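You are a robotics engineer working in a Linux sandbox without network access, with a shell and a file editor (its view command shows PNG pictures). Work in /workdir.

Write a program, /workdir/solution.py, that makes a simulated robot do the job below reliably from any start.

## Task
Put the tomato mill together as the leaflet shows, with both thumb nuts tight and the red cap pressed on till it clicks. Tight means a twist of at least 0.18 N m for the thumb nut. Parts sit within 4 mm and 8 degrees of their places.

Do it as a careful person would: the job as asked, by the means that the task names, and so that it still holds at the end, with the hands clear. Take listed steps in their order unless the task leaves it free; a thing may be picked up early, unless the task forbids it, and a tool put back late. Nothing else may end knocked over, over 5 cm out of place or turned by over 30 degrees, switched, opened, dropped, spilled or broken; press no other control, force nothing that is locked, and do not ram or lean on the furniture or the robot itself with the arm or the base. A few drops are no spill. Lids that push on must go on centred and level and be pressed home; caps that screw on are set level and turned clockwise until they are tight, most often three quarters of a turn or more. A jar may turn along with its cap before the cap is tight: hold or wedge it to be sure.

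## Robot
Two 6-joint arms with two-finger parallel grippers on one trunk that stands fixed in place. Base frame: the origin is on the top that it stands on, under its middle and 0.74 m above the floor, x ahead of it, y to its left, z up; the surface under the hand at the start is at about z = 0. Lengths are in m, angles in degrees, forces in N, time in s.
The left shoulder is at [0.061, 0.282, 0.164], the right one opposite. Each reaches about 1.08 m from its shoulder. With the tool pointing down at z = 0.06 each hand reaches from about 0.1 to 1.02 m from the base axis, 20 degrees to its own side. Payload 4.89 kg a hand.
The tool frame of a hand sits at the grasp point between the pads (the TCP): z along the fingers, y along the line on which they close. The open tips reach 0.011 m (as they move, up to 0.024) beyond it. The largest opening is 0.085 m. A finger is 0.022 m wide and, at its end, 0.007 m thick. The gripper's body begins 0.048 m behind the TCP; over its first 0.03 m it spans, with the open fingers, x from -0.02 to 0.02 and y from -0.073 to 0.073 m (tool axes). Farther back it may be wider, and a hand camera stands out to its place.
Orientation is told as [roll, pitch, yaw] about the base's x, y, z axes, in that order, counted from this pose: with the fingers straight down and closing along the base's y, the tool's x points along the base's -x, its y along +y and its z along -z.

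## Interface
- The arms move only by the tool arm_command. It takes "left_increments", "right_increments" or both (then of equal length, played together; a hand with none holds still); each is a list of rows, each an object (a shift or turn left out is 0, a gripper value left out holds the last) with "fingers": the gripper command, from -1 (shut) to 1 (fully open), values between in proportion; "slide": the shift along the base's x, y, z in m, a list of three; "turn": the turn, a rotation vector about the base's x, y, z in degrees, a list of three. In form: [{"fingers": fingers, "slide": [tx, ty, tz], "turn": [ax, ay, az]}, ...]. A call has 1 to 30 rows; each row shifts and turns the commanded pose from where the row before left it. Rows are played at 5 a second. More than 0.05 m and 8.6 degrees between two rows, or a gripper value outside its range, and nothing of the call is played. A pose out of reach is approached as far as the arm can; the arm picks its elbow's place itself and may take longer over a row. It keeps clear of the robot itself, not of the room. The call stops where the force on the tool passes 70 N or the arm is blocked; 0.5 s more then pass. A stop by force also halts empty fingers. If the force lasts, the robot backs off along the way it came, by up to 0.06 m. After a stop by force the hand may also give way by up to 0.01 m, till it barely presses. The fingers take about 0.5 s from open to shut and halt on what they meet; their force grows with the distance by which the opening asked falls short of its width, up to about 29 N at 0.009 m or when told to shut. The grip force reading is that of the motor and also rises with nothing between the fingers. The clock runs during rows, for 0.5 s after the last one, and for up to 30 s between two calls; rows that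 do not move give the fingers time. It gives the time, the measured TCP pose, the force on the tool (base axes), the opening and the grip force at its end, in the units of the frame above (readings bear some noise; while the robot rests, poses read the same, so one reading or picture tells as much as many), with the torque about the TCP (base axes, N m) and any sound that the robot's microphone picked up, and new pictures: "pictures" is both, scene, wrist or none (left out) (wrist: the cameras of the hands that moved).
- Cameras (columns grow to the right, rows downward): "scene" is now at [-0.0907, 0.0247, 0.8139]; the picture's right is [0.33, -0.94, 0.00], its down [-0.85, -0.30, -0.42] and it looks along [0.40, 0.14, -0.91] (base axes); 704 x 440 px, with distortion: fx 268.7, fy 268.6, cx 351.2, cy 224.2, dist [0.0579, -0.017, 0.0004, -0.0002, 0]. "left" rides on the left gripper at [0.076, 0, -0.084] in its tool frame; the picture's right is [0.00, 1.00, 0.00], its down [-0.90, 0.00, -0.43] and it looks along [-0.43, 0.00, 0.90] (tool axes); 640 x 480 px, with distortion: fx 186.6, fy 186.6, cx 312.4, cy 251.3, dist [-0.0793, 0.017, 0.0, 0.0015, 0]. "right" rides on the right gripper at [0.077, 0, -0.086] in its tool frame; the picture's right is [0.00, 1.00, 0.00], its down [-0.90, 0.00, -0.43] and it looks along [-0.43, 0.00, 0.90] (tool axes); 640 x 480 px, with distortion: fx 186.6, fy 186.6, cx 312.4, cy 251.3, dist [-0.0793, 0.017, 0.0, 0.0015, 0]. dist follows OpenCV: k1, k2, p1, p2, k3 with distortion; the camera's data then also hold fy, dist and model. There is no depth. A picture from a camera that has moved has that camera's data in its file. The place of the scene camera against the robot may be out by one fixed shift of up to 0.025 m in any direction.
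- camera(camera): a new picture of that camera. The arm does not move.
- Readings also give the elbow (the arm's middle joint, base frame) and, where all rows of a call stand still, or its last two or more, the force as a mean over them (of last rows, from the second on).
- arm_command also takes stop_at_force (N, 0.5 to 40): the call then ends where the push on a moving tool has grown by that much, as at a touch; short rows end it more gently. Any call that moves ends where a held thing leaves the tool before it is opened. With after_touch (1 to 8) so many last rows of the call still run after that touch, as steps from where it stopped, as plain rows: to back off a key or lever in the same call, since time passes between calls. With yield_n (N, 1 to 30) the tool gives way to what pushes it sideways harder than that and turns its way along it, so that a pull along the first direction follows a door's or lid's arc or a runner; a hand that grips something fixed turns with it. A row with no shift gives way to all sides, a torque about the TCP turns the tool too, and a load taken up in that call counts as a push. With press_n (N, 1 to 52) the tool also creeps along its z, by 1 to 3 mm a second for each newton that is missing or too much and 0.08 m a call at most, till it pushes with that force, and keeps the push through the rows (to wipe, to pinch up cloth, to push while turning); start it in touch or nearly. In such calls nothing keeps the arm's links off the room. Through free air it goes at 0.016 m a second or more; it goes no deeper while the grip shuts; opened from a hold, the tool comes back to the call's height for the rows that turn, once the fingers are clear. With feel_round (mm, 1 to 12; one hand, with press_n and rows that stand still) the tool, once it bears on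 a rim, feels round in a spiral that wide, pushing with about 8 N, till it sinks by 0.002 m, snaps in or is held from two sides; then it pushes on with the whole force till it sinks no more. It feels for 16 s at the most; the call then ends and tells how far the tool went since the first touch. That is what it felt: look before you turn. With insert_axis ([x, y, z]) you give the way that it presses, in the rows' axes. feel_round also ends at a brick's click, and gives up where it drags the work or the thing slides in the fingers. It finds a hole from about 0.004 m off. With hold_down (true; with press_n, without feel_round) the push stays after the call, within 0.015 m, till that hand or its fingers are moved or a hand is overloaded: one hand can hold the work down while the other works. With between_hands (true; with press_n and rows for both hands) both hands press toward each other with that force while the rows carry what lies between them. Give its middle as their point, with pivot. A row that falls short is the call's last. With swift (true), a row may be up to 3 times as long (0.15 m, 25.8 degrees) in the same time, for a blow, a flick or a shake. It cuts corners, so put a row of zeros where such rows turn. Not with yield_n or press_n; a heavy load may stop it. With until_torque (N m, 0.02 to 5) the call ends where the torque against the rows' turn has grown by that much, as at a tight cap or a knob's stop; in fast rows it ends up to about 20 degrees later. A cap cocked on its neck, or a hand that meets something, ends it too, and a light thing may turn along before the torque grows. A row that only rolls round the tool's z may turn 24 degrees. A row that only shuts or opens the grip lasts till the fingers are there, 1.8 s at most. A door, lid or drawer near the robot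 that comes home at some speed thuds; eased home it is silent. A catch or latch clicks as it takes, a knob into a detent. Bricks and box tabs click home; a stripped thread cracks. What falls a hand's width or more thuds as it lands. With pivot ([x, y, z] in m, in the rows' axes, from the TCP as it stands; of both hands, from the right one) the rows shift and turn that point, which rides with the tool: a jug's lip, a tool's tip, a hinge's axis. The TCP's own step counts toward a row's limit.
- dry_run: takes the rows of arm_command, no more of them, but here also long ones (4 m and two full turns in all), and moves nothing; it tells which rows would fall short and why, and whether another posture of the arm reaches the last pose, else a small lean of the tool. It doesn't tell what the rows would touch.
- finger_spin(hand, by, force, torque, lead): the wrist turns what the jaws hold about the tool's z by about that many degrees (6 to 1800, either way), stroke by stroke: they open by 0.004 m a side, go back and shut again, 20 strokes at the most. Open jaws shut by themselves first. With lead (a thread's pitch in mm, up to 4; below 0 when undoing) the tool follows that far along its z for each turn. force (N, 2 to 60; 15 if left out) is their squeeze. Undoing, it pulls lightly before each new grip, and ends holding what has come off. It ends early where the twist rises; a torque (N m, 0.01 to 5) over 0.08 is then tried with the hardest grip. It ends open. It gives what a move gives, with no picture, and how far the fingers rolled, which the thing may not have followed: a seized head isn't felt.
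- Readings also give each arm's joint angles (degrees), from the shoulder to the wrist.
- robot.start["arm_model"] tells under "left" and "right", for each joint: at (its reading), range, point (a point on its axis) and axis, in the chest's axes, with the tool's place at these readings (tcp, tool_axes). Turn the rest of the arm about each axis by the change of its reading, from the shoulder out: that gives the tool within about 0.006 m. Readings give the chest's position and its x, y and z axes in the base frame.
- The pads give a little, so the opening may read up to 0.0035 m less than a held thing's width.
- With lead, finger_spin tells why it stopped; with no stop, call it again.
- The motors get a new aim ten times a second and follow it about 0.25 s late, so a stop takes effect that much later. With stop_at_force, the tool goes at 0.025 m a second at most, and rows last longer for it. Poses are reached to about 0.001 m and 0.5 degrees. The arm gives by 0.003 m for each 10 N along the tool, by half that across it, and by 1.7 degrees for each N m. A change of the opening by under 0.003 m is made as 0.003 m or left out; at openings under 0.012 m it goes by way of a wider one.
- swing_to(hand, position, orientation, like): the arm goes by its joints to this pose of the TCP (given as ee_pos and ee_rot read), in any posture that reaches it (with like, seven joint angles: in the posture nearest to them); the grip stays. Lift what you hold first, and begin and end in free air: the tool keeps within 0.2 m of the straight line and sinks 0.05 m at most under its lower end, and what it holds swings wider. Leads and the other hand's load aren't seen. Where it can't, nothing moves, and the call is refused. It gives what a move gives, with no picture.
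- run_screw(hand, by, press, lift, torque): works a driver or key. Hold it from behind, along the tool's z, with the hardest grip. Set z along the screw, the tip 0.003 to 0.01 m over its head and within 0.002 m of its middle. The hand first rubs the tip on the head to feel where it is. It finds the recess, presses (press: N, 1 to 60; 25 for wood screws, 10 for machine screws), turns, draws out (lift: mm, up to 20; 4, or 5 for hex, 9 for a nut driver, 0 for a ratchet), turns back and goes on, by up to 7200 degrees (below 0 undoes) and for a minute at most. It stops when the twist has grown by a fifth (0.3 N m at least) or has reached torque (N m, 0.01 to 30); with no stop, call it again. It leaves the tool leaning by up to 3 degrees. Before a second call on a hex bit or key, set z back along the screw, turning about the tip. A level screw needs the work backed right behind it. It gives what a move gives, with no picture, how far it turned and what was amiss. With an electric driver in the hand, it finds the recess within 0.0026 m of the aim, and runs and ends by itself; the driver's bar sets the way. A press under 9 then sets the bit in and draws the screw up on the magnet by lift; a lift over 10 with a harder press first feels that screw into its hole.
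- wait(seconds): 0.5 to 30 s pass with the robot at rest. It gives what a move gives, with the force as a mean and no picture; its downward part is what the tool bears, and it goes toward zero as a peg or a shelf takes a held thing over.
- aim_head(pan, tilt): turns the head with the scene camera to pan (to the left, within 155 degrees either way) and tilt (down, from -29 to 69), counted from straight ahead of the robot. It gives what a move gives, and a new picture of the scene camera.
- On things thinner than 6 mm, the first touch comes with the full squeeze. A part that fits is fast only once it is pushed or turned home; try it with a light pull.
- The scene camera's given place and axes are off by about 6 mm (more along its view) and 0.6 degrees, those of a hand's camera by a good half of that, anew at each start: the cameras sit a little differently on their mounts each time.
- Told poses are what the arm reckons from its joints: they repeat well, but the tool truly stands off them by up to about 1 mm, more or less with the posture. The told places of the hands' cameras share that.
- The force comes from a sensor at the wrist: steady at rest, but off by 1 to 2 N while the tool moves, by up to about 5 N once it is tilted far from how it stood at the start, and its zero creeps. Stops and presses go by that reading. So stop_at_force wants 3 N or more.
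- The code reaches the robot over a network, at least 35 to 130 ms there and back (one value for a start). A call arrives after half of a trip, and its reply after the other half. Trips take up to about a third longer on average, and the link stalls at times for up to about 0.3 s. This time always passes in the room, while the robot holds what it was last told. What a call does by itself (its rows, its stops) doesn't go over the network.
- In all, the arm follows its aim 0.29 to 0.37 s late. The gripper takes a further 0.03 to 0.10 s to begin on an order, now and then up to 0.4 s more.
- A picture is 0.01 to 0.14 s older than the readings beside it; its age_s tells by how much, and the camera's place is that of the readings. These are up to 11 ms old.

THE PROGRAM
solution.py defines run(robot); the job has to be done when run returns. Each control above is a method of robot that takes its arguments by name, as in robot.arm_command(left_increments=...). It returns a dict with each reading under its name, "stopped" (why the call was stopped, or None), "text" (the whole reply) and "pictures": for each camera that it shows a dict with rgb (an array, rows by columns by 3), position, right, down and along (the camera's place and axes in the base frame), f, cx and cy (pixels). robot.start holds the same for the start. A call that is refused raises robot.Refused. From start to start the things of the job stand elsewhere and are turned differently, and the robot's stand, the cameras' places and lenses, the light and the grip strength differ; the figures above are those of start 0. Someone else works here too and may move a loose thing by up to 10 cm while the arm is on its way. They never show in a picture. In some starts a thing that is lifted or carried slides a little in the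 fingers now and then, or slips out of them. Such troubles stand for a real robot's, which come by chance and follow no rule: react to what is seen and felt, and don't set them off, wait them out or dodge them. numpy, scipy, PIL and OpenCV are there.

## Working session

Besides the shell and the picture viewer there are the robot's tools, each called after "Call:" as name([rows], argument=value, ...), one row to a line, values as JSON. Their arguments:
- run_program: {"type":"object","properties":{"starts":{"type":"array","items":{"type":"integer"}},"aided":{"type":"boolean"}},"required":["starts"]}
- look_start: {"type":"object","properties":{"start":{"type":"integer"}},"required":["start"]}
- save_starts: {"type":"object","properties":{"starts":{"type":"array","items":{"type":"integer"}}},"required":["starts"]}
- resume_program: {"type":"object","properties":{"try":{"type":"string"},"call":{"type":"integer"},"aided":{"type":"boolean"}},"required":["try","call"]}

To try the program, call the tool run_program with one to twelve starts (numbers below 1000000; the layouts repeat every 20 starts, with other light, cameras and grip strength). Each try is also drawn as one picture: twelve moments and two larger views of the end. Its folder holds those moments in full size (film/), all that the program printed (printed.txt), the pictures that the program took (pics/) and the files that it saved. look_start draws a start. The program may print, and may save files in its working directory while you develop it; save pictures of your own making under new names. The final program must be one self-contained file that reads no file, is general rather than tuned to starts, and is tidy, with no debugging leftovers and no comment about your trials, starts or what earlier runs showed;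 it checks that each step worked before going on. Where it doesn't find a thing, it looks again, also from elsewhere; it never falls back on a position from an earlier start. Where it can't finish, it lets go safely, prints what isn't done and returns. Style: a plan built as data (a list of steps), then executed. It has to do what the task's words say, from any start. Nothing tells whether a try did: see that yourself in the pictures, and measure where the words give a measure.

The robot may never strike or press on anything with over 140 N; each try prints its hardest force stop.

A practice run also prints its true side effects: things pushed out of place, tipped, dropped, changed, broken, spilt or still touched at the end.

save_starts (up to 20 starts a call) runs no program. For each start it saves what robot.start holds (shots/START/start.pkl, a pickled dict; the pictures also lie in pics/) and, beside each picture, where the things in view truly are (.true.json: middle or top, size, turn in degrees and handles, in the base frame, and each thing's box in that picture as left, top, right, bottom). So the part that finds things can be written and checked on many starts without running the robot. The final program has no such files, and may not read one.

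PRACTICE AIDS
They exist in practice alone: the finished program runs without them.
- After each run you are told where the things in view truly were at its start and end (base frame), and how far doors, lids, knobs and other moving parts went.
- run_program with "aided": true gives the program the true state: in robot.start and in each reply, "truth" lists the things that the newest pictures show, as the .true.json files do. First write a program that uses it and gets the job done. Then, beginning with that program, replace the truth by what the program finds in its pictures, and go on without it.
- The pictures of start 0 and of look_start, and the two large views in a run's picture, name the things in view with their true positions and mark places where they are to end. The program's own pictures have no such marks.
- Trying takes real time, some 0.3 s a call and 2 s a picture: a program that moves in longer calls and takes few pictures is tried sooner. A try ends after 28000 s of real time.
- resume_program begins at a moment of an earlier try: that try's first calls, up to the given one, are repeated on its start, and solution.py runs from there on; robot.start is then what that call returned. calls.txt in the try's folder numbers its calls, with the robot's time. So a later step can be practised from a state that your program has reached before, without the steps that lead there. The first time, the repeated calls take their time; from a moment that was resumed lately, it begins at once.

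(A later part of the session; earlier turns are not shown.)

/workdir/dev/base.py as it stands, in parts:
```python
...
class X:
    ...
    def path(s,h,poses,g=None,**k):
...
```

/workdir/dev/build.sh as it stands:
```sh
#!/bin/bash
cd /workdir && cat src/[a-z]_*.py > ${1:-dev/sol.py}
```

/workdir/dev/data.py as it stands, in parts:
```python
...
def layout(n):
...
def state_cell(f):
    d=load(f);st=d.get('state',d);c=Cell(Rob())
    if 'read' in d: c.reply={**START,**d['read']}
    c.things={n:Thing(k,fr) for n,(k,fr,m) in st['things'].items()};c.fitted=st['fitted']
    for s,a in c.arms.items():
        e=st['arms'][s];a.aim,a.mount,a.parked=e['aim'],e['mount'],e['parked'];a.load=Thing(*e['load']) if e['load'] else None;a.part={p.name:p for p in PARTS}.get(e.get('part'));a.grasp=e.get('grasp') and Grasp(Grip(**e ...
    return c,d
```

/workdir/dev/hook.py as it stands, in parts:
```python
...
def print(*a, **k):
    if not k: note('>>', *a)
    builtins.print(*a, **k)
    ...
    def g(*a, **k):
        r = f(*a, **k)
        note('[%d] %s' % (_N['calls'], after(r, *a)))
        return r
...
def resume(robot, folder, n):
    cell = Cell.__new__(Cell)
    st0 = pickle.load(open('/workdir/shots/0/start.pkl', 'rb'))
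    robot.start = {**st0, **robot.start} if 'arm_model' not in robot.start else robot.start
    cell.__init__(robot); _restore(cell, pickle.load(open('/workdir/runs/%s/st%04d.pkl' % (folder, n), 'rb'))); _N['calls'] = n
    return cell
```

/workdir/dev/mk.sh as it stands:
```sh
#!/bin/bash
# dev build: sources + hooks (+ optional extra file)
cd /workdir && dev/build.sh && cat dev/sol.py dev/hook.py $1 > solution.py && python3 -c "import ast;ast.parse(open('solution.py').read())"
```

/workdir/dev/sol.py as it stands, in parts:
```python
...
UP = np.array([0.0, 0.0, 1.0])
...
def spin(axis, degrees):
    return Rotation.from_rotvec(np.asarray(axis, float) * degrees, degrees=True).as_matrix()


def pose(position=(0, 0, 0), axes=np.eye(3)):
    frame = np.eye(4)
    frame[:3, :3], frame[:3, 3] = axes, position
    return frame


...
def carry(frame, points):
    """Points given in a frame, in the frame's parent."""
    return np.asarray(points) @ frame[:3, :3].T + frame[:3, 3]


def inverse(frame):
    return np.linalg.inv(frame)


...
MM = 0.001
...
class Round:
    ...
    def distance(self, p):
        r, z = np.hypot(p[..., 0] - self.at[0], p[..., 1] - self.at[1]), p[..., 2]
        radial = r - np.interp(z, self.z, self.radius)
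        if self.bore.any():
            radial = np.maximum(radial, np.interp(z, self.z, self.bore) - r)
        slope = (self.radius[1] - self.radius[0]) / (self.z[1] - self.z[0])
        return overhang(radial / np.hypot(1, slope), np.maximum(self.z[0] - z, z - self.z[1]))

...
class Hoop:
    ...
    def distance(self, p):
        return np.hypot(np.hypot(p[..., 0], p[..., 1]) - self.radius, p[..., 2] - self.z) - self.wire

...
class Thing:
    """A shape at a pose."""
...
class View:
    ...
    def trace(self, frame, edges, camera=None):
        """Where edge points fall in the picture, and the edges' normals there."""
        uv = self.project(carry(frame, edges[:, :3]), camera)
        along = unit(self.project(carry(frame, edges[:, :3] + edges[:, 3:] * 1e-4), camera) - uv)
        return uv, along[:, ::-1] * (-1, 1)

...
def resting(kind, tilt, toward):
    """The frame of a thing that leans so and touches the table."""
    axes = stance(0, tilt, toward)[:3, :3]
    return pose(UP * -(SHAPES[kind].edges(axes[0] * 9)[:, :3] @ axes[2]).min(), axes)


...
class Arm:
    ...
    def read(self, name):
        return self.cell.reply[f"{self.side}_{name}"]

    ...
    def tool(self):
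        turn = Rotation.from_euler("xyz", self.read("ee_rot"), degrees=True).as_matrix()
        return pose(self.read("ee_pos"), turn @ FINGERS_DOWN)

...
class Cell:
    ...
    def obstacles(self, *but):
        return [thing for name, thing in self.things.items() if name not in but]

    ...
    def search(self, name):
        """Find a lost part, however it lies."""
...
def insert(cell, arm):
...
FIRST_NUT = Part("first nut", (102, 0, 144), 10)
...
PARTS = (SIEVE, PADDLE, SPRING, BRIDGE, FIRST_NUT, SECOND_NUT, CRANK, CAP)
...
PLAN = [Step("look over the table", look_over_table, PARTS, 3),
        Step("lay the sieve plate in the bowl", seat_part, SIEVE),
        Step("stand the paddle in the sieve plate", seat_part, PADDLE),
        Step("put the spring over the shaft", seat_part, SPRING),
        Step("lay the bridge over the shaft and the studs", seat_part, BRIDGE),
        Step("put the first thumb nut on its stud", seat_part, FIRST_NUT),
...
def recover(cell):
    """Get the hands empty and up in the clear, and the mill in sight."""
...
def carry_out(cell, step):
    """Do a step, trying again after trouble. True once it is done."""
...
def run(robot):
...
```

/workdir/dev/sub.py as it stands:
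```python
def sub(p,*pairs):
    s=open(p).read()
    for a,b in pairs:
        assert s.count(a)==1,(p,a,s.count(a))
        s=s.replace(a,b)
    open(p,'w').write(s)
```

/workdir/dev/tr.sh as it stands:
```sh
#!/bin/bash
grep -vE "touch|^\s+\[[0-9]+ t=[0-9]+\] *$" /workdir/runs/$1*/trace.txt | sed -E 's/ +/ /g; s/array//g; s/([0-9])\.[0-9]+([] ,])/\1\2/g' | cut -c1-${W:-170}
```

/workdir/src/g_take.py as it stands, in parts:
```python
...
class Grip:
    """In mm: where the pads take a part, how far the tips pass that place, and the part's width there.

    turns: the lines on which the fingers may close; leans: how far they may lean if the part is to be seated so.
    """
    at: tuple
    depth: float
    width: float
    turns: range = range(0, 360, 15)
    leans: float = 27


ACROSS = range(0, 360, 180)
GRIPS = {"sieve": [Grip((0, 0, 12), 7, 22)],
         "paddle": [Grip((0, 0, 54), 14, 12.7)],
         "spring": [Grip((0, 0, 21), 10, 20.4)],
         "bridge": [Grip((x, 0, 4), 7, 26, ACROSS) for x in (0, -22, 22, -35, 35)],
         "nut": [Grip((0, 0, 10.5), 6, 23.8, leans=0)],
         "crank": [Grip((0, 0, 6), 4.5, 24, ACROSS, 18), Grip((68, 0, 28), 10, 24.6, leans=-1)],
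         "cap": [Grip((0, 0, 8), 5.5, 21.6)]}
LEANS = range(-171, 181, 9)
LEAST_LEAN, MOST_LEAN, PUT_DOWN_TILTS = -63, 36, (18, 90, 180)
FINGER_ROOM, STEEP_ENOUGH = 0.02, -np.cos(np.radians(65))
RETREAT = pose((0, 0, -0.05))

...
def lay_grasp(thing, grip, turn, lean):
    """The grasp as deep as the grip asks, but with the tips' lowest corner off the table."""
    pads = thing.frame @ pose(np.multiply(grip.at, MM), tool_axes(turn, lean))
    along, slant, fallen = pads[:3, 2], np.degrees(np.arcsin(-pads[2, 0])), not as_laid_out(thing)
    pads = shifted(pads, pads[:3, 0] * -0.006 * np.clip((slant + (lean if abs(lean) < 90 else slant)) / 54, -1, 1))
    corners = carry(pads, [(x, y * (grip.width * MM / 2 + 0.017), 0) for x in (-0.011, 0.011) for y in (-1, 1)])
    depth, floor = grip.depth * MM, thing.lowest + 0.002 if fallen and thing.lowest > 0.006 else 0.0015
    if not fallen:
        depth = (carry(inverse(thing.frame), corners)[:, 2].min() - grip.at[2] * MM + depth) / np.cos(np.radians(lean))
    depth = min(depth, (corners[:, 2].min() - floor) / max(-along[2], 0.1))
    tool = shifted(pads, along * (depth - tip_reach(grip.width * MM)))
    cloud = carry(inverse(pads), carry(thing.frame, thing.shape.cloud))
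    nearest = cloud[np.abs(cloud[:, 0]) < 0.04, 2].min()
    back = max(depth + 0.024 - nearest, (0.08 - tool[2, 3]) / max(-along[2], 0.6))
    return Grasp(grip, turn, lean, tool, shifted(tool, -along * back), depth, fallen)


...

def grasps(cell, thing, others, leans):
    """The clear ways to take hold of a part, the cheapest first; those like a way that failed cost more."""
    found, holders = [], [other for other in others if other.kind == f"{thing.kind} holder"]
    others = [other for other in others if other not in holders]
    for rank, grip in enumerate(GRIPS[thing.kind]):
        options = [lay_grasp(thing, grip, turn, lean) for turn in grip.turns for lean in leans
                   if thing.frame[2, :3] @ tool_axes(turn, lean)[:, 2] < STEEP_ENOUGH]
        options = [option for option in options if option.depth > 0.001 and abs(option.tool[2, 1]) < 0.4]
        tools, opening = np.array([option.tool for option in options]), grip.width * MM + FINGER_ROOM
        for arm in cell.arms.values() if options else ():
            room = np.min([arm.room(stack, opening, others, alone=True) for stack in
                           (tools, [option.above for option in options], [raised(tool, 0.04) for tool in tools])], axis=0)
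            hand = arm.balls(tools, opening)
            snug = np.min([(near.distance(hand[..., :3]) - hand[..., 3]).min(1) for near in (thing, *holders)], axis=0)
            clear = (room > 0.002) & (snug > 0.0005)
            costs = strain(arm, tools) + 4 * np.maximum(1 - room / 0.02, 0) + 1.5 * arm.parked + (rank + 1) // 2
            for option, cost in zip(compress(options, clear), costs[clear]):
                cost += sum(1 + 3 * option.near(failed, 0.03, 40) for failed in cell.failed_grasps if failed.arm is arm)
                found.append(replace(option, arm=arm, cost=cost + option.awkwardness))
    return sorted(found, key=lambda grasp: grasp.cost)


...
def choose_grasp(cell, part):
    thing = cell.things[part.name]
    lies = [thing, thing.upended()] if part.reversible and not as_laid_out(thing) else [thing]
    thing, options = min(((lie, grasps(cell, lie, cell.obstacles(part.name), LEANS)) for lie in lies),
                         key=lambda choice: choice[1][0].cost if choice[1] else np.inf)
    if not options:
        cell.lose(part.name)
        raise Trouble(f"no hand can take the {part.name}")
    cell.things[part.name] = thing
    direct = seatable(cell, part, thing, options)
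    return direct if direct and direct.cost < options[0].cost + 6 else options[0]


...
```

Call:
run_program(starts=[138,139,140,141,142,143,144,145,146,149,151,153], aided=false)

```text
start 138: the program ran to its end; ended at 764 s after 247 calls; force stops 0; side effects: none; picture: runs/035_start138/film.png
truly, at the start (base frame, m): sieve plate middle [0.23, 0.223, 0.01], turned 15.0 degrees; mill paddle middle [0.477, 0.316, 0.044], turned 173.0 degrees; coil spring middle [0.339, 0.334, 0.016], turned -69.0 degrees; mill bridge middle [0.344, -0.188, 0.016], turned 12.0 degrees; mill crank middle [0.274, -0.347, 0.023], turned 100.0 degrees; thumb nut middle [0.157, -0.249, 0.008], turned -1.0 degrees; thumb nut middle [0.356, -0.283, 0.008], turned 131.0 degrees; crank cap middle [0.492, 0.114, 0.009], turned -5.0 degrees; mill bowl middle [0.34, 0.0, 0.077], turned -90.0 degrees; leaflet middle [0.664, -0.11, 0.133], turned -77.0 degrees; paddle holder middle [0.435, 0.205, 0.014], turned -90.0 degrees; bridge holder middle [0.344, -0.188, 0.006], turned -78.0 degrees
truly, at the end (base frame, m): sieve plate middle [0.339, 0.0, 0.08], turned -23.0 degrees; mill paddle middle [0.34, -0.001, 0.12], turned -90.0 degrees; coil spring middle [0.339, -0.001, 0.113], turned -128.0 degrees; mill bridge middle [0.339, -0.001, 0.134], turned -90.0 degrees; mill crank middle [0.34, -0.037, 0.164], turned -90.0 degrees; thumb nut middle [0.339, 0.102, 0.146], turned 20.0 degrees; thumb nut middle [0.34, -0.102, 0.146], turned 130.0 degrees; crank cap middle [0.34, -0.002, 0.164], turned -79.0 degrees
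The tomato mill is put together.

start 139: the program ran to its end; ended at 811 s after 272 calls; force stops 0; side effects: none; picture: runs/035_start139/film.png
truly, at the start (base frame, m): sieve plate middle [0.18, 0.208, 0.01], turned -102.0 degrees; mill paddle middle [0.381, 0.172, 0.051], turned 145.0 degrees; coil spring middle [0.114, 0.074, 0.016], turned 10.0 degrees; mill bridge middle [0.365, -0.235, 0.016], turned 2.0 degrees; mill crank middle [0.204, -0.479, 0.023], turned 37.0 degrees; thumb nut middle [0.133, -0.198, 0.008], turned 145.0 degrees; thumb nut middle [0.069, -0.276, 0.008], turned -17.0 degrees; crank cap middle [0.378, 0.301, 0.009], turned -21.0 degrees; leaflet middle [0.605, 0.04, 0.133], turned -89.0 degrees; mill bowl middle [0.24, -0.05, 0.077], turned -90.0 degrees
truly, at the end (base frame, m): sieve plate middle [0.239, -0.05, 0.08], turned -129.0 degrees; mill paddle middle [0.239, -0.051, 0.12], turned -90.0 degrees; coil spring middle [0.239, -0.05, 0.113], turned 54.0 degrees; mill bridge middle [0.24, -0.05, 0.134], turned -90.0 degrees; mill crank middle [0.24, -0.086, 0.164], turned -90.0 degrees; thumb nut middle [0.24, -0.152, 0.146], turned 158.0 degrees; thumb nut middle [0.24, 0.052, 0.146], turned 9.0 degrees; crank cap middle [0.239, -0.051, 0.164], turned -109.0 degrees
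The tomato mill is put together.

start 140: the program ran to its end; ended at 829 s after 261 calls; force stops 0; side effects: none; picture: runs/035_start140/film.png
truly, at the start (base frame, m): sieve plate middle [0.117, 0.209, 0.01], turned 178.0 degrees; mill paddle middle [0.369, 0.238, 0.059], turned -82.0 degrees; coil spring middle [0.233, 0.428, 0.016], turned -149.0 degrees; mill bridge middle [0.192, -0.157, 0.016], turned -14.0 degrees; mill crank middle [0.243, -0.306, 0.023], turned 23.0 degrees; thumb nut middle [0.381, -0.189, 0.008], turned -105.0 degrees; thumb nut middle [0.388, -0.343, 0.008], turned 178.0 degrees; crank cap middle [0.587, 0.223, 0.009], turned -54.0 degrees; leaflet middle [0.587, -0.029, 0.133], turned -87.0 degrees; paddle holder middle [0.369, 0.238, 0.014], turned -82.0 degrees; mill bowl middle [0.29, 0.05, 0.077], turned -90.0 degrees
truly, at the end (base frame, m): sieve plate middle [0.289, 0.049, 0.08], turned 148.0 degrees; mill paddle middle [0.289, 0.049, 0.12], turned -90.0 degrees; coil spring middle [0.288, 0.049, 0.113], turned 135.0 degrees; mill bridge middle [0.289, 0.049, 0.134], turned 89.0 degrees; mill crank middle [0.289, 0.014, 0.164], turned -90.0 degrees; thumb nut middle [0.29, 0.152, 0.146], turned -64.0 degrees; thumb nut middle [0.288, -0.052, 0.146], turned -125.0 degrees; crank cap middle [0.289, 0.049, 0.164], turned 21.0 degrees
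The tomato mill is put together.

start 141: the program ran to its end; ended at 513 s after 224 calls; force stops 0; side effects: none; picture: runs/035_start141/film.png
truly, at the start (base frame, m): sieve plate middle [0.247, 0.406, 0.01], turned 25.0 degrees; mill paddle middle [0.497, 0.349, 0.044], turned 106.0 degrees; coil spring middle [0.204, 0.14, 0.016], turned 150.0 degrees; mill bridge middle [0.348, -0.13, 0.016], turned 4.0 degrees; mill crank middle [0.561, 0.075, 0.023], turned -113.0 degrees; thumb nut middle [0.329, -0.26, 0.008], turned 114.0 degrees; thumb nut middle [0.562, -0.046, 0.008], turned -57.0 degrees; crank cap middle [0.311, 0.223, 0.009], turned 117.0 degrees; leaflet middle [0.71, 0.036, 0.133], turned -90.0 degrees; paddle holder middle [0.473, 0.254, 0.014], turned -77.0 degrees; mill bowl middle [0.34, 0.05, 0.077], turned -90.0 degrees; bridge holder middle [0.348, -0.13, 0.006], turned -86.0 degrees
truly, at the end (base frame, m): 
Trouble in 'put the first thumb nut on its stud': it slipped out of the fingers.
Trouble in 'put the first thumb nut on its stud': no hand can take the first nut.
Trouble in 'put the first thumb nut on its stud': no hand can take the first nut.
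Trouble in 'put the first thumb nut on its stud': no hand can take the first nut.
Trouble in 'put the first thumb nut on its stud': no hand can take the first nut.
Trouble in 'put the first thumb nut on its stud': no hand can take the first nut.
Trouble in 'put the first thumb nut on its stud': no hand can take the first nut.
Trouble in 'put the first thumb nut on its stud': no hand can take the first nut.
Not done: put the first thumb nut on its stud; tighten the first thumb nut; put the second thumb nut on its stud; tighten the second thumb nut; put the crank on the shaft; put the cap on the shaft; press the cap till it clicks; look the mill over and stand clear.

start 142: the program ran to its end; ended at 797 s after 281 calls; force stops 0; side effects: none; picture: runs/035_start142/film.png
truly, at the start (base frame, m): sieve plate middle [0.293, 0.354, 0.01], turned 119.0 degrees; mill paddle middle [0.463, 0.356, 0.044], turned -55.0 degrees; coil spring middle [0.198, 0.109, 0.016], turned 151.0 degrees; mill bridge middle [0.299, -0.191, 0.016], turned -15.0 degrees; mill crank middle [0.52, -0.388, 0.023], turned -131.0 degrees; thumb nut middle [0.438, -0.267, 0.008], turned 69.0 degrees; thumb nut middle [0.239, -0.357, 0.008], turned -157.0 degrees; crank cap middle [0.484, 0.106, 0.009], turned 77.0 degrees; mill bowl middle [0.34, 0.0, 0.077], turned -90.0 degrees; leaflet middle [0.642, -0.058, 0.133], turned -85.0 degrees; paddle holder middle [0.435, 0.205, 0.014], turned -90.0 degrees
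truly, at the end (base frame, m): sieve plate middle [0.34, 0.0, 0.08], turned 69.0 degrees; mill paddle middle [0.34, 0.0, 0.12], turned -89.0 degrees; coil spring middle [0.34, 0.0, 0.113], turned 151.0 degrees; mill bridge middle [0.339, 0.0, 0.134], turned -90.0 degrees; mill crank middle [0.34, -0.035, 0.164], turned -89.0 degrees; thumb nut middle [0.339, 0.102, 0.146], turned 65.0 degrees; thumb nut middle [0.34, -0.102, 0.146], turned -162.0 degrees; crank cap middle [0.34, 0.0, 0.164], turned 93.0 degrees
The tomato mill is put together.

start 143: the program ran to its end; ended at 857 s after 270 calls; force stops 0; side effects: none; picture: runs/035_start143/film.png
truly, at the start (base frame, m): sieve plate middle [0.177, 0.287, 0.01], turned 2.0 degrees; mill paddle middle [0.391, 0.154, 0.044], turned 9.0 degrees; coil spring middle [0.231, 0.426, 0.016], turned -137.0 degrees; mill bridge middle [0.192, -0.126, 0.016], turned -12.0 degrees; mill crank middle [0.242, -0.257, 0.023], turned -84.0 degrees; thumb nut middle [0.35, -0.241, 0.008], turned -124.0 degrees; thumb nut middle [0.109, -0.232, 0.008], turned 64.0 degrees; crank cap middle [0.358, 0.372, 0.009], turned 112.0 degrees; leaflet middle [0.579, -0.021, 0.133], turned -87.0 degrees; mill bowl middle [0.24, 0.05, 0.077], turned -90.0 degrees; paddle holder middle [0.335, 0.255, 0.014], turned -90.0 degrees
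truly, at the end (base frame, m): sieve plate middle [0.24, 0.051, 0.08], turned -28.0 degrees; mill paddle middle [0.24, 0.05, 0.12], turned -90.0 degrees; coil spring middle [0.24, 0.049, 0.113], turned 148.0 degrees; mill bridge middle [0.239, 0.051, 0.134], turned 90.0 degrees; mill crank middle [0.24, 0.015, 0.164], turned -90.0 degrees; thumb nut middle [0.239, 0.152, 0.146], turned -111.0 degrees; thumb nut middle [0.24, -0.052, 0.146], turned 70.0 degrees; crank cap middle [0.24, 0.05, 0.164], turned 100.0 degrees
The tomato mill is put together.

start 144: the program ran to its end; ended at 859 s after 273 calls; force stops 0; side effects: none; picture: runs/035_start144/film.png
truly, at the start (base frame, m): sieve plate middle [0.221, 0.403, 0.01], turned -153.0 degrees; mill paddle middle [0.411, 0.4, 0.044], turned -84.0 degrees; coil spring middle [0.437, 0.177, 0.016], turned 134.0 degrees; mill bridge middle [0.24, -0.175, 0.016], turned 14.0 degrees; mill crank middle [0.504, -0.375, 0.023], turned 88.0 degrees; thumb nut middle [0.299, -0.305, 0.008], turned 132.0 degrees; thumb nut middle [0.07, -0.169, 0.008], turned -93.0 degrees; crank cap middle [0.511, 0.253, 0.009], turned -77.0 degrees; leaflet middle [0.613, -0.027, 0.133], turned -77.0 degrees; paddle holder middle [0.385, 0.255, 0.014], turned -90.0 degrees; mill bowl middle [0.29, 0.05, 0.077], turned -90.0 degrees
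truly, at the end (base frame, m): sieve plate middle [0.29, 0.051, 0.08], turned -167.0 degrees; mill paddle middle [0.289, 0.051, 0.12], turned -91.0 degrees; coil spring middle [0.289, 0.051, 0.113], turned 179.0 degrees; mill bridge middle [0.289, 0.051, 0.134], turned 91.0 degrees; mill crank middle [0.289, 0.016, 0.164], turned -90.0 degrees; thumb nut middle [0.29, -0.052, 0.146], turned 127.0 degrees; thumb nut middle [0.289, 0.152, 0.146], turned -66.0 degrees; crank cap middle [0.289, 0.051, 0.164], turned -152.0 degrees
Trouble in 'lay the sieve plate in the bowl': the sieve is not between the fingers.
The tomato mill is put together.

start 145: the program ran to its end; ended at 835 s after 261 calls; force stops 0; side effects: none; picture: runs/035_start145/film.png
truly, at the start (base frame, m): sieve plate middle [0.22, 0.354, 0.01], turned 114.0 degrees; mill paddle middle [0.492, 0.418, 0.044], turned 10.0 degrees; coil spring middle [0.328, 0.385, 0.016], turned 77.0 degrees; mill bridge middle [0.37, -0.085, 0.016], turned 0.0 degrees; mill crank middle [0.333, -0.185, 0.023], turned -70.0 degrees; thumb nut middle [0.225, -0.161, 0.008], turned 150.0 degrees; thumb nut middle [0.514, -0.167, 0.008], turned -70.0 degrees; crank cap middle [0.566, 0.255, 0.009], turned -152.0 degrees; leaflet middle [0.703, 0.12, 0.133], turned -89.0 degrees; mill bowl middle [0.34, 0.1, 0.077], turned -90.0 degrees; bridge holder middle [0.37, -0.085, 0.006], turned -90.0 degrees; paddle holder middle [0.435, 0.305, 0.014], turned -90.0 degrees
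truly, at the end (base frame, m): sieve plate middle [0.34, 0.099, 0.08], turned 38.0 degrees; mill paddle middle [0.34, 0.099, 0.12], turned -90.0 degrees; coil spring middle [0.34, 0.099, 0.113], turned 61.0 degrees; mill bridge middle [0.339, 0.1, 0.134], turned 90.0 degrees; mill crank middle [0.339, 0.064, 0.164], turned -90.0 degrees; thumb nut middle [0.339, -0.003, 0.146], turned 141.0 degrees; thumb nut middle [0.34, 0.201, 0.146], turned -37.0 degrees; crank cap middle [0.34, 0.099, 0.164], turned -92.0 degrees
The tomato mill is put together.

start 146: the program ran to its end; ended at 1011 s after 346 calls; force stops 0; side effects: none; picture: runs/035_start146/film.png
truly, at the start (base frame, m): sieve plate middle [0.083, 0.25, 0.01], turned 26.0 degrees; mill paddle middle [0.457, 0.119, 0.044], turned 172.0 degrees; coil spring middle [0.221, 0.376, 0.016], turned 124.0 degrees; mill bridge middle [0.315, -0.127, 0.016], turned -1.0 degrees; mill crank middle [0.234, -0.425, 0.023], turned 32.0 degrees; thumb nut middle [0.262, -0.204, 0.008], turned 69.0 degrees; thumb nut middle [0.309, -0.289, 0.008], turned 157.0 degrees; crank cap middle [0.386, 0.365, 0.009], turned -1.0 degrees; leaflet middle [0.642, 0.146, 0.133], turned -94.0 degrees; mill bowl middle [0.29, 0.05, 0.077], turned -90.0 degrees; paddle holder middle [0.385, 0.255, 0.014], turned -90.0 degrees
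truly, at the end (base frame, m): sieve plate middle [0.289, 0.05, 0.08], turned -3.0 degrees; mill paddle middle [0.29, 0.049, 0.12], turned -88.0 degrees; coil spring middle [0.289, 0.049, 0.113], turned 52.0 degrees; mill bridge middle [0.289, 0.05, 0.134], turned 91.0 degrees; mill crank middle [0.29, 0.014, 0.164], turned -88.0 degrees; thumb nut middle [0.29, -0.052, 0.146], turned -10.0 degrees; thumb nut middle [0.289, 0.152, 0.146], turned 165.0 degrees; crank cap middle [0.29, 0.049, 0.164], turned -104.0 degrees
Trouble in 'put the first thumb nut on its stud': it slipped out of the fingers.
The tomato mill is put together.

start 149: the program ran to its end; ended at 899 s after 304 calls; force stops 0; side effects: none; picture: runs/035_start149/film.png
truly, at the start (base frame, m): sieve plate middle [0.15, 0.288, 0.01], turned -103.0 degrees; mill paddle middle [0.369, 0.504, 0.044], turned 13.0 degrees; coil spring middle [0.306, 0.304, 0.016], turned -91.0 degrees; mill bridge middle [0.331, -0.083, 0.016], turned 17.0 degrees; mill crank middle [0.134, -0.194, 0.023], turned 73.0 degrees; thumb nut middle [0.345, -0.266, 0.008], turned 94.0 degrees; thumb nut middle [0.435, -0.213, 0.008], turned -149.0 degrees; crank cap middle [0.207, 0.441, 0.009], turned -136.0 degrees; mill bowl middle [0.34, 0.1, 0.077], turned -90.0 degrees; leaflet middle [0.654, 0.03, 0.133], turned -103.0 degrees; paddle holder middle [0.435, 0.305, 0.014], turned -90.0 degrees; bridge holder middle [0.331, -0.083, 0.006], turned -73.0 degrees
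truly, at the end (base frame, m): sieve plate middle [0.341, 0.1, 0.08], turned -158.0 degrees; mill paddle middle [0.341, 0.1, 0.12], turned -91.0 degrees; coil spring middle [0.34, 0.099, 0.113], turned -106.0 degrees; mill bridge middle [0.34, 0.1, 0.134], turned 90.0 degrees; mill crank middle [0.34, 0.065, 0.164], turned -90.0 degrees; thumb nut middle [0.34, -0.002, 0.146], turned 123.0 degrees; thumb nut middle [0.34, 0.202, 0.146], turned -106.0 degrees; crank cap middle [0.341, 0.1, 0.164], turned 28.0 degrees
Trouble in 'put the second thumb nut on its stud': the second nut is not between the fingers.
The tomato mill is put together.

start 151: the program ran to its end; ended at 799 s after 264 calls; force stops 0; side effects: none; picture: runs/035_start151/film.png
truly, at the start (base frame, m): sieve plate middle [0.154, 0.271, 0.01], turned -163.0 degrees; mill paddle middle [0.507, 0.425, 0.044], turned -101.0 degrees; coil spring middle [0.361, 0.53, 0.016], turned -89.0 degrees; mill bridge middle [0.277, -0.031, 0.016], turned -5.0 degrees; mill crank middle [0.493, 0.082, 0.023], turned 9.0 degrees; thumb nut middle [0.45, -0.163, 0.008], turned 148.0 degrees; thumb nut middle [0.341, -0.133, 0.008], turned 35.0 degrees; crank cap middle [0.243, 0.447, 0.009], turned -142.0 degrees; leaflet middle [0.684, 0.104, 0.133], turned -81.0 degrees
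truly, at the end (base frame, m): sieve plate middle [0.345, 0.149, 0.08], turned 179.0 degrees; mill paddle middle [0.345, 0.149, 0.12], turned -92.0 degrees; coil spring middle [0.346, 0.149, 0.113], turned -151.0 degrees; mill bridge middle [0.344, 0.148, 0.134], turned -92.0 degrees; mill crank middle [0.344, 0.113, 0.164], turned -92.0 degrees; thumb nut middle [0.349, 0.251, 0.146], turned -174.0 degrees; thumb nut middle [0.34, 0.047, 0.146], turned 26.0 degrees; crank cap middle [0.345, 0.149, 0.164], turned -10.0 degrees
The tomato mill is put together.

start 153: the program ran to its end; ended at 844 s after 279 calls; force stops 0; side effects: none; picture: runs/035_start153/film.png
truly, at the start (base frame, m): sieve plate middle [0.135, 0.246, 0.01], turned -91.0 degrees; mill paddle middle [0.38, 0.235, 0.044], turned -52.0 degrees; coil spring middle [0.16, 0.105, 0.016], turned -15.0 degrees; mill bridge middle [0.291, -0.189, 0.016], turned -10.0 degrees; mill crank middle [0.48, -0.019, 0.023], turned -85.0 degrees; thumb nut middle [0.516, -0.183, 0.008], turned 165.0 degrees; thumb nut middle [0.165, -0.278, 0.008], turned 180.0 degrees; crank cap middle [0.469, 0.09, 0.009], turned -155.0 degrees; leaflet middle [0.707, 0.001, 0.133], turned -90.0 degrees; paddle holder middle [0.442, 0.222, 0.014], turned -96.0 degrees; mill bowl middle [0.34, 0.0, 0.077], turned -90.0 degrees
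truly, at the end (base frame, m): sieve plate middle [0.34, 0.001, 0.08], turned -120.0 degrees; mill paddle middle [0.34, 0.0, 0.12], turned -90.0 degrees; coil spring middle [0.339, 0.0, 0.113], turned -44.0 degrees; mill bridge middle [0.34, 0.0, 0.134], turned 90.0 degrees; mill crank middle [0.339, -0.035, 0.164], turned -91.0 degrees; thumb nut middle [0.339, 0.102, 0.146], turned 154.0 degrees; thumb nut middle [0.34, -0.102, 0.146], turned -179.0 degrees; crank cap middle [0.34, 0.0, 0.164], turned -35.0 degrees
The tomato mill is put together.
```

```bash
cd /workdir; W=170 dev/tr.sh 035_start141 | tail -32 | cut -c1-190; ls runs/035_start141/s0*.pkl | tail -26 | xargs -n1 basename | tr '\n' ' '
```

```text
[104] measure held [-32 0 -28 ] yaw -0 tilt 9 m0 | bowl [340 50 -0] yaw -90 tilt 0 m0.91
[107] measure held [-32 0 -27] yaw -0 tilt 9 m0 | bowl [340 50 -0] yaw -90 tilt 0 m0.92
[110] sink bridge short 0 off [-0 -0] F [-0, -1, 0]
[110] let_down True off [-0 -0 0]
[114] on_seat bridge True views 1 [ 0 -0 130. ] yaw -0 tilt 0 m0 bowl m0 t=247
[114] grasp first nut left (0, 0, 10.5) turn 300 lean 0 cost 0 slant -0 depth 6.0
[117] recheck first nut [ 328 -260 0. ] yaw 0 tilt 0 m0.72
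[122] picked first nut opening 24 t=261 held [ -0 0 -28 ] yaw 60 tilt 0.2
 [123 t=262] heard: thud / stopped in row 6 (left hand): the held thing left the tool
>> Trouble in 'put the first thumb nut on its stud': it slipped out of the fingers.
[137] fallen? nut at [ 324 -121 12. ] views 3 -> [ 321 -122 15] yaw -22 tilt 175 m0.58
[137] search first nut [ 321 -122 15] yaw -22 tilt 175 m0.58
>> Trouble in 'put the first thumb nut on its stud': no hand can take the first nut.
[151] fallen? nut at [ 324 -121 12. ] views 3 -> [ 321 -122 16. ] yaw 0 tilt 180 m0.63
[151] search first nut [ 321 -122 16. ] yaw 0 tilt 180 m0.63
>> Trouble in 'put the first thumb nut on its stud': no hand can take the first nut.
[165] fallen? nut at [ 324 -121 12. ] views 3 -> [ 321 -122 15] yaw -17 tilt 176 m0.60
[165] search first nut [ 321 -122 15] yaw -17 tilt 176 m0.60
>> Trouble in 'put the first thumb nut on its stud': no hand can take the first nut.
[179] fallen? nut at [ 324 -124 12. ] views 3 -> [ 321 -122 16. ] yaw 0 tilt 180 m0.62
[179] search first nut [ 321 -122 16. ] yaw 0 tilt 180 m0.62
>> Trouble in 'put the first thumb nut on its stud': no hand can take the first nut.
[193] fallen? nut at [ 324 -121 12. ] views 3 -> [ 321 -122 15] yaw -30 tilt 176 m0.61
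[193] search first nut [ 321 -122 15] yaw -30 tilt 176 m0.61
>> Trouble in 'put the first thumb nut on its stud': no hand can take the first nut.
[207] fallen? nut at [ 324 -121 12. ] views 3 -> [ 321 -122 15] yaw -17 tilt 176 m0.64
[207] search first nut [ 321 -122 15] yaw -17 tilt 176 m0.64
>> Trouble in 'put the first thumb nut on its stud': no hand can take the first nut.
[221] fallen? nut at [ 324 -121 12. ] views 3 -> [ 321 -122 16. ] yaw 0 tilt 180 m0.62
[221] search first nut [ 321 -122 16. ] yaw 0 tilt 180 m0.62
>> Trouble in 'put the first thumb nut on its stud': no hand can take the first nut.
>> Not done: put the first thumb nut on its stud; tighten the first thumb nut; put the second thumb nut on its stud; tighten the second thumb nut; put the crank on the sh
s0163.pkl s0165.pkl s0169.pkl s0171.pkl s0173.pkl s0175.pkl s0177.pkl s0179.pkl s0183.pkl s0185.pkl s0187.pkl s0189.pkl s0191.pkl s0193.pkl s0197.pkl s0199.pkl s0201.pkl s0203.pkl s0205.pkl s0207.pkl s0211.pkl s0213.pkl s0215.pkl s0217.pkl s0219.pkl s0221.pkl 
```

View /workdir/runs/035_start141/film.png

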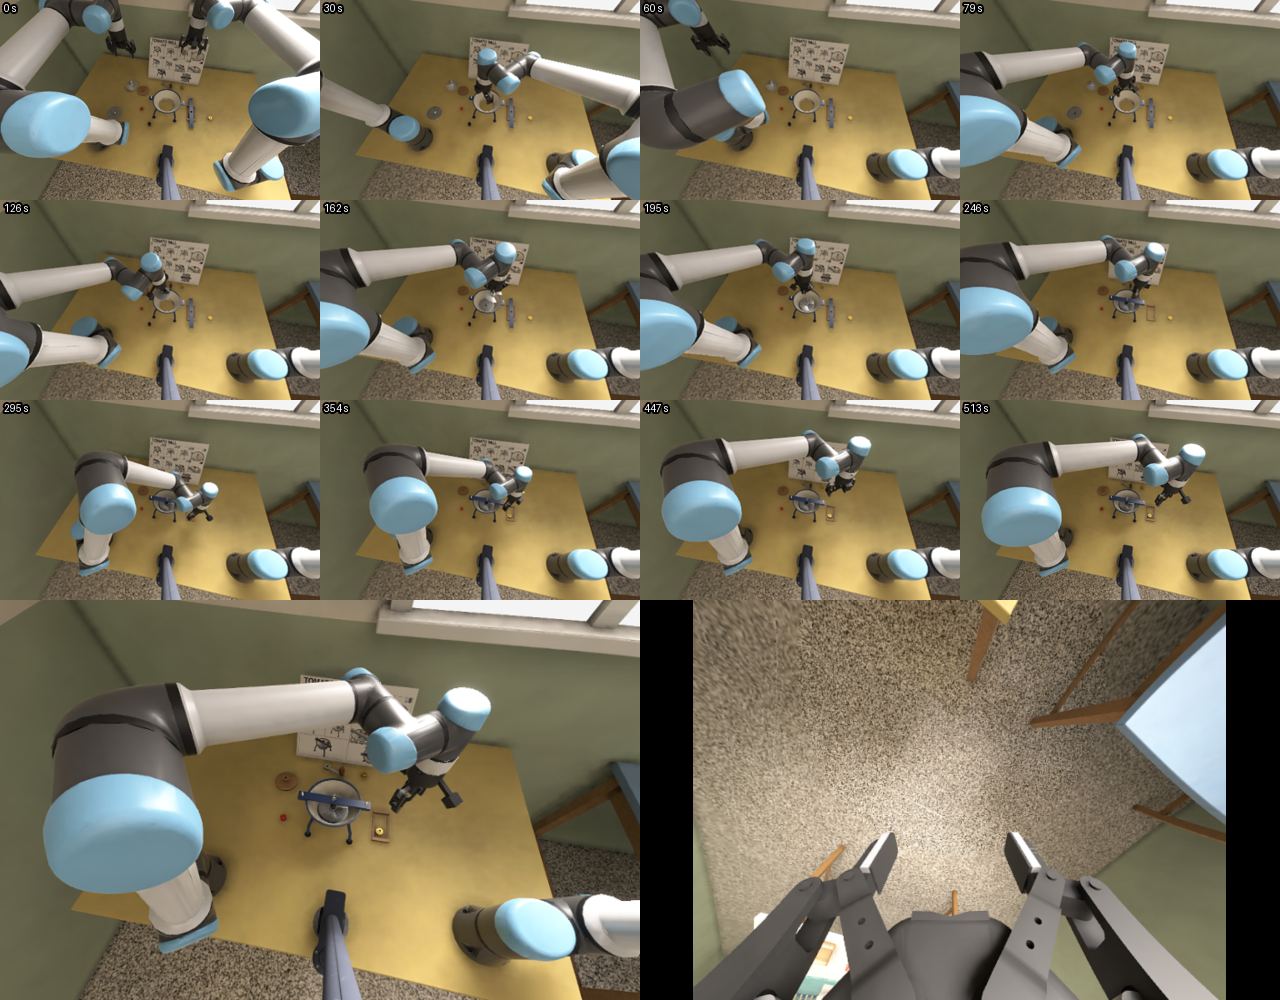

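```bash
cd /workdir; grep -n "FINGER_ROOM" src/*.py dev/t_*.py dev/data.py | cut -c1-150; sed -n 53,66p dev/data.py; cat dev/t_plan.py | head -30
```

```text
src/g_take.py:54:FINGER_ROOM, STEEP_ENOUGH = 0.02, -np.cos(np.radians(65))
src/g_take.py:137:        tools, opening = np.array([option.tool for option in options]), grip.width * MM + FINGER_ROOM
src/g_take.py:177:        planned.arm.go(planned.above, planned.grip.width * MM + FINGER_ROOM)
dev/t_why.py:8:            g={'self':arm.room(st,grip.width*MM+FINGER_ROOM,[],other=parked).min()}
dev/t_why.py:10:                if n!=name and g['self']>-1: g[n]=arm.room(st,grip.width*MM+FINGER_ROOM,[t],other=parked).min()
def layout(n):
    T={}
    files=glob.glob(f'/workdir/shots/{n}/pics/*.true.json')
    ts=[t for f in files for t in (lambda d:d if isinstance(d,list) else d.get('things',d))(json.load(open(f)))]
    for f in glob.glob(f'/workdir/runs/010_start{n+20}/s0*.pkl'): ts=ts+(load(f)['truth'] or [])
    for t in ts: T[(t['name'],tuple(np.round(t['centre'],2)))]=t
    things={}
    for t in T.values():
        th=truth_thing(t);name=th.kind
        if name=='nut': name='second nut' if 'first nut' in things else 'first nut'
        if name=='paddle':
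            R=spin(UP,t['yaw'])@stance(0,t['tilt'],130)[:3,:3];th.frame=pose(np.array(t['centre'])-R[:,2]*.045,R)
        things[name]=th
    c=Cell(Rob());c.things=things;return c
from data import *
for n in range(20):
    c=layout(n);out=[];t0=time.time();c.arms['right'].parked=True
    for step in PARTS:
        if step.name not in c.things: out.append(step.name+':?');continue
        th=c.things[step.name]
        try:
            g=choose_grasp(c,step);ok=seatable(c,step,th,[g])
            out.append('%s:%s%d%s%s'%(step.kind[:3],g.arm.side[0],g.lean,'' if g.grip is GRIPS[step.kind][0] else '*','' if ok else ' RELAY')+('(%.1f)'%g.cost if g.cost>3 else ''))
            g.arm.parked=False;g.arm.other.parked=True
        except Trouble as e: out.append(step.name+' NONE')
        c.things[step.name]=Thing(step.kind,c.things['bowl'].frame@pose(np.array(step.seat)*MM))
    print(n,'%.1fs'%(time.time()-t0),' '.join(out))
```

```bash
cd /workdir; python3 - <<'E'
import sys; sys.path.insert(0,'dev')
from sub import sub
sub('src/g_take.py',('''    turns: the lines on which the fingers may close; leans: how far they may lean if the part is to be seated so.
    """''','''    turns: the lines on which the fingers may close; leans: how far they may lean if the part is to be seated so;
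    slack: how much wider than the part they open; floor: how far they keep off the table; price: against other grips.
    """'''),
('''    leans: float = 27

''','''    leans: float = 27
    slack: float = 20
    floor: float = 1.5
    price: float = 0

    @property
    def opening(self):
        return (self.width + self.slack) * MM

    def cramped(self):
        """The grip with less slack, with the tips higher up, and with both."""
        return [replace(self, slack=slack, floor=floor, price=self.price + price)
                for slack, floor, price in ((9, 1.5, 3), (20, 7.5, 4), (9, 7.5, 6), (9, 14.5, 6))]

'''),
('''[Grip((x, 0, 4), 7, 26, ACROSS) for x in (0, -22, 22, -35, 35)]''','''[Grip((x, 0, 4), 7, 26, ACROSS, price=abs(x) // 17) for x in (0, -22, 22, -35, 35)]'''),
('''24.6, leans=-1)]''','''24.6, leans=-1, price=1)]'''),
('''FINGER_ROOM, STEEP_ENOUGH = 0.02, -np.cos(np.radians(65))''','''STEEP_ENOUGH = -np.cos(np.radians(65))'''),
('''    depth, floor = grip.depth * MM, thing.lowest + 0.002 if fallen and thing.lowest > 0.006 else 0.0015
''','''    depth, floor = grip.depth * MM, grip.floor * MM + (thing.lowest if fallen and thing.lowest > 0.006 else 0)
'''),
('''def grasps(cell, thing, others, leans):''','''def grasps(cell, thing, others, leans, cramped=False):'''),
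('''    for rank, grip in enumerate(GRIPS[thing.kind]):
''','''    grips = GRIPS[thing.kind]
    for grip in grips + [tight for usual in grips if cramped for tight in usual.cramped()]:
'''),
('''        options = [option for option in options if option.depth > 0.001 and abs(option.tool[2, 1]) < 0.4]
        tools, opening = np.array([option.tool for option in options]), grip.width * MM + FINGER_ROOM
''','''        least_depth = 0.001 if grip in grips else -0.0025
        options = [option for option in options if option.depth > least_depth and abs(option.tool[2, 1]) < 0.4]
        tools, opening = np.array([option.tool for option in options]), grip.opening
'''),
(" + (rank + 1) // 2"," + grip.price"),
('''    thing, options = min(((lie, grasps(cell, lie, cell.obstacles(part.name), LEANS)) for lie in lies),
                         key=lambda choice: choice[1][0].cost if choice[1] else np.inf)
    if not options:
''','''    for cramped in (True,) if cell.failed_grasps else (False, True):
        thing, options = min(((lie, grasps(cell, lie, cell.obstacles(part.name), LEANS, cramped)) for lie in lies),
                             key=lambda choice: choice[1][0].cost if choice[1] else np.inf)
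        if options:
            break
    else:
'''),
("planned.grip.width * MM + FINGER_ROOM","planned.grip.opening"))
E
dev/build.sh; cd dev; cat > t_mc.py <<'E'
from data import *
from multiprocessing import Pool
import pickle
def one(seed):
    rng=np.random.default_rng(seed);c=layout(seed%20);k=rng.choice([2,4,5,4,5,6,7]);part=PARTS[k]
    if part.name not in c.things: return None
    B=c.things['bowl'].frame
    for p in PARTS[:k]: c.things[p.name]=Thing(p.kind,B@pose(np.array(p.seat)*MM))
    c.arms['right'].parked=True
    a=c.things.pop(part.name).middle;b=carry(B,np.array(part.seat)*MM)
    for _ in range(200):
        xy=(a+(b-a)*rng.uniform(0,1)+rng.normal(size=3)*.03)*(1,1,0)
        if part.kind=='crank': tl=[(0,0),(87,90),(87,270)][rng.integers(3)]
        else: tl=(rng.choice([0,90,180] if part.kind!='nut' else [0,0,180,180,90,70]),0)
        th=Thing(part.kind,pose(xy,spin(UP,rng.uniform(0,360)))@(resting(part.kind,*tl) if tl[0] else np.eye(4)))
        pts=carry(th.frame,th.shape.cloud)
        if min(o.distance(pts).min() for o in c.obstacles())>.001 and np.linalg.norm((th.middle-B[:3,3])[:2])>.095: break
    else: return None
    c.things[part.name]=th
    try: g=choose_grasp(c,part);res='plain' if g.grip in GRIPS[part.kind] else 'cramped'
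    except Trouble: res='NONE';c.things[part.name]=th
    near=min(c.obstacles(part.name),key=lambda o:o.distance(pts).min())
    if res=='NONE': pickle.dump(({n:(t.kind,t.frame) for n,t in c.things.items()},k),open(f'/tmp/mc_{seed}.pkl','wb'))
    return seed,part.kind,tl[0],res,near.kind,round(near.distance(pts).min()*1e3),np.round(carry(inverse(B),th.middle)[:2]*1e3)
if __name__=='__main__':
    with Pool(2) as p: R=[r for r in p.map(one,range(int(sys.argv[1]))) if r]
    import collections;print(collections.Counter((r[1],r[3]) for r in R))
    for r in R:
        if r[3]=='NONE': print(*r)
E
python3 - <<'E'
from data import *
c,d=state_cell('/workdir/runs/035_start141/st0137.pkl');c.things['first nut']=c.last_seen.get('first nut') or Thing('nut',pose((.321,-.122,.016),spin((1,0,0),180)))
t=time.time();g=choose_grasp(c,FIRST_NUT);print(g.grip,g.turn,g.lean,g.cost,g.depth,time.time()-t)
E
time python3 t_mc.py 400
```

```text
Grip(at=(0, 0, 10.5), depth=6, width=23.8, turns=range(0, 360, 15), leans=0, slack=9, floor=1.5, price=3) 240 117 25.946872785412125 -0.0010022954691846903 2.1477084159851074
Counter({('nut', 'plain'): 205, ('spring', 'plain'): 60, ('cap', 'plain'): 58, ('crank', 'plain'): 56, ('nut', 'NONE'): 8, ('nut', 'cramped'): 7, ('crank', 'NONE'): 2, ('cap', 'NONE'): 2, ('spring', 'cramped'): 1, ('crank', 'cramped'): 1})
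36 nut 90 NONE bridge holder 24 [105. -41.]
184 nut 0 NONE bowl 13 [ 41. -89.]
217 crank 87 NONE bowl 2 [75. 67.]
240 cap 90 NONE leaflet 12 [-157.  333.]
247 nut 90 NONE bowl 22 [37. 99.]
248 nut 90 NONE bowl 17 [ 92. -36.]
279 nut 0 NONE bowl 19 [-39. -96.]
321 nut 90 NONE bowl 20 [-95.  38.]
330 nut 70 NONE bowl 11 [91. 41.]
341 cap 90 NONE bowl 7 [-92. -50.]
358 crank 87 NONE bridge holder 22 [ 96. -17.]
370 nut 90 NONE bowl 35 [-102.  -25.]
real	2m9.327s
user	3m54.063s
sys	0m11.731s
```

```bash
cd /workdir; python3 - <<'E'
import sys; sys.path.insert(0,'dev')
from sub import sub
sub('src/g_take.py',('''        least_depth = 0.001 if grip in grips else -0.0025
        options = [option for option in options if option.depth > least_depth and abs(option.tool[2, 1]) < 0.4]
''','''        options = [option for option in options if option.holds and abs(option.tool[2, 1]) < 0.4]
'''),
('''    @property
    def fit_to_seat(self):''','''    @property
    def holds(self):
        """From the side the tips must pass the part's middle; from an end they need only reach its wall."""
        return self.depth > (0.001 if 20 < abs(self.lean) < 160 else -0.0025)

    @property
    def fit_to_seat(self):'''))
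E
dev/build.sh; cd dev; python3 - <<'E'
from data import *
import re
c,d=state_cell('/workdir/runs/035_start141/st0137.pkl');c.things['first nut']=c.last_seen.get('first nut') or Thing('nut',pose((.321,-.122,.016),spin((1,0,0),180)))
t=time.time();g=choose_grasp(c,FIRST_NUT);print(g.grip,g.turn,g.lean,g.cost,g.depth,time.time()-t)
seen=set()
for f in sorted(glob.glob('/workdir/runs/0[23]*/trace.txt')):
    L=open(f).read().split('\n');B=None;run=f.split('/')[-2]
    for i,l in enumerate(L):
        m=re.search(r'bowl \[ *([-\d.]+) +([-\d.]+)',l)
        if m and 'survey' in l: B=np.array([float(m[1]),float(m[2])])
        if 'slipped out' in l and B is not None:
            part=re.search(r"in '(.*)'",l)[1]
            s=next((x for x in L[i:i+30] if '] search' in x),None)
            m=s and re.search(r'search ([a-z ]+) \[ *([-\d.e+]+) +([-\d.e+]+) +([-\d.e+]+)',s)
            key=(run[9:],part,m and m[2][:2])
            if key in seen: continue
            seen.add(key)
            print(run[1:3],run[9:],m and m[1],m and 'r=%.0f z=%.0f'%(np.linalg.norm(np.array([float(m[2]),float(m[3])])-B),float(m[4])),end=' | ')
E
```

```text
Grip(at=(0, 0, 10.5), depth=6, width=23.8, turns=range(0, 360, 15), leans=0, slack=9, floor=7.5, price=6) 150 180 38.412804614482525 -0.0020000000000000052 2.1166388988494873
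25 52 None None | 25 53 first nut r=330 z=0 | 26 56 bridge r=178 z=11 | 27 67 spring r=149 z=0 | 27 71 first nut r=272 z=0 | 27 73 sieve r=261 z=0 | 27 73 crank r=171 z=0 | 27 75 sieve r=318 z=0 | 27 75 sieve r=318 z=0 | 27 75 first nut r=204 z=0 | 27 75 second nut r=122 z=0 | Traceback (most recent call last):
  File "<stdin>", line 12, in <module>
TypeError: 'NoneType' object is not subscriptable
```

```bash
cd /workdir/dev; python3 - <<'E'
import re,glob,numpy as np
seen=set()
for f in sorted(glob.glob('/workdir/runs/0[23]*/trace.txt')):
    L=open(f).read().split('\n');B=None;run=f.split('/')[-2]
    for i,l in enumerate(L):
        m=re.search(r'bowl \[ *([-\d.]+) +([-\d.]+)',l)
        if m and 'survey' in l: B=np.array([float(m[1]),float(m[2])])
        if 'slipped out' in l and B is not None:
            s=next((x for x in L[i:i+30] if '] search' in x),None)
            m=s and re.search(r'search ([a-z ]+) \[ *([-\d.e+]+) +([-\d.e+]+) +([-\d.e+]+)',s)
            if not m: continue
            key=(run[9:],m[1],m[2][:2])
            if key in seen: continue
            seen.add(key)
            print(run[9:],m[1][-6:],'r%.0f z%.0f'%(np.linalg.norm(np.array([float(m[2]),float(m[3])])-B),float(m[4])),end=' | ')
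E
```

```text
53 st nut r330 z0 | 56 bridge r178 z11 | 67 spring r149 z0 | 71 st nut r272 z0 | 73 sieve r261 z0 | 73 crank r171 z0 | 75 sieve r318 z0 | 75 sieve r318 z0 | 75 st nut r204 z0 | 75 nd nut r122 z0 | 88 sieve r226 z0 | 101 crank r238 z31 | 92 crank r319 z0 | 103 sieve r247 z0 | 109 bridge r536 z0 | 109 crank r368 z0 | 116 crank r328 z12 | 117 nd nut r208 z16 | 117 cap r337 z0 | 122 nd nut r282 z16 | 122 nd nut r211 z16 | 122 nd nut r243 z10 | 141 st nut r173 z16 | 146 st nut r253 z17 | 
```

```bash
cd /workdir; cat > dev/x_res.py <<'E'

def run(robot):
    cell=resume(robot,'035_start141',123)
    recover(cell)
    for step in PLAN[5:6]:
        print(step.words,carry_out(cell,step))
E
dev/mk.sh dev/x_res.py
```

```text
(no output)
```

Call:
resume_program(try="035_start141", call=123, aided=false)

```text
start 141: the program ran to its end; ended at 714 s after 176 calls; force stops 0; side effects: none; picture: runs/036_start141/film.png
truly, at the start (base frame, m): sieve plate middle [0.247, 0.406, 0.01], turned 25.0 degrees; mill paddle middle [0.497, 0.349, 0.044], turned 106.0 degrees; coil spring middle [0.204, 0.14, 0.016], turned 150.0 degrees; mill bridge middle [0.348, -0.13, 0.016], turned 4.0 degrees; mill crank middle [0.561, 0.075, 0.023], turned -113.0 degrees; thumb nut middle [0.329, -0.26, 0.008], turned 114.0 degrees; thumb nut middle [0.562, -0.046, 0.008], turned -57.0 degrees; crank cap middle [0.311, 0.223, 0.009], turned 117.0 degrees; leaflet middle [0.71, 0.036, 0.133], turned -90.0 degrees; paddle holder middle [0.473, 0.254, 0.014], turned -77.0 degrees; mill bowl middle [0.34, 0.05, 0.077], turned -90.0 degrees; bridge holder middle [0.348, -0.13, 0.006], turned -86.0 degrees
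truly, at the end (base frame, m): sieve plate middle [0.34, 0.05, 0.08], turned -171.0 degrees; mill paddle middle [0.341, 0.05, 0.12], turned -90.0 degrees; coil spring middle [0.34, 0.05, 0.113], turned 150.0 degrees; mill bridge middle [0.34, 0.05, 0.134], turned -90.0 degrees; mill crank middle [0.561, 0.075, 0.023], turned -113.0 degrees; thumb nut middle [0.34, -0.052, 0.152], turned -11.0 degrees; thumb nut middle [0.562, -0.046, 0.008], turned -57.0 degrees; crank cap middle [0.311, 0.223, 0.009], turned 117.0 degrees; mill bowl middle [0.34, 0.05, 0.077], turned -90.0 degrees; bridge holder middle [0.346, -0.126, 0.006], turned -88.0 degrees; leaflet middle [0.71, 0.036, 0.133], turned -90.0 degrees; paddle holder middle [0.473, 0.254, 0.014], turned -77.0 degrees
put the first thumb nut on its stud True
```

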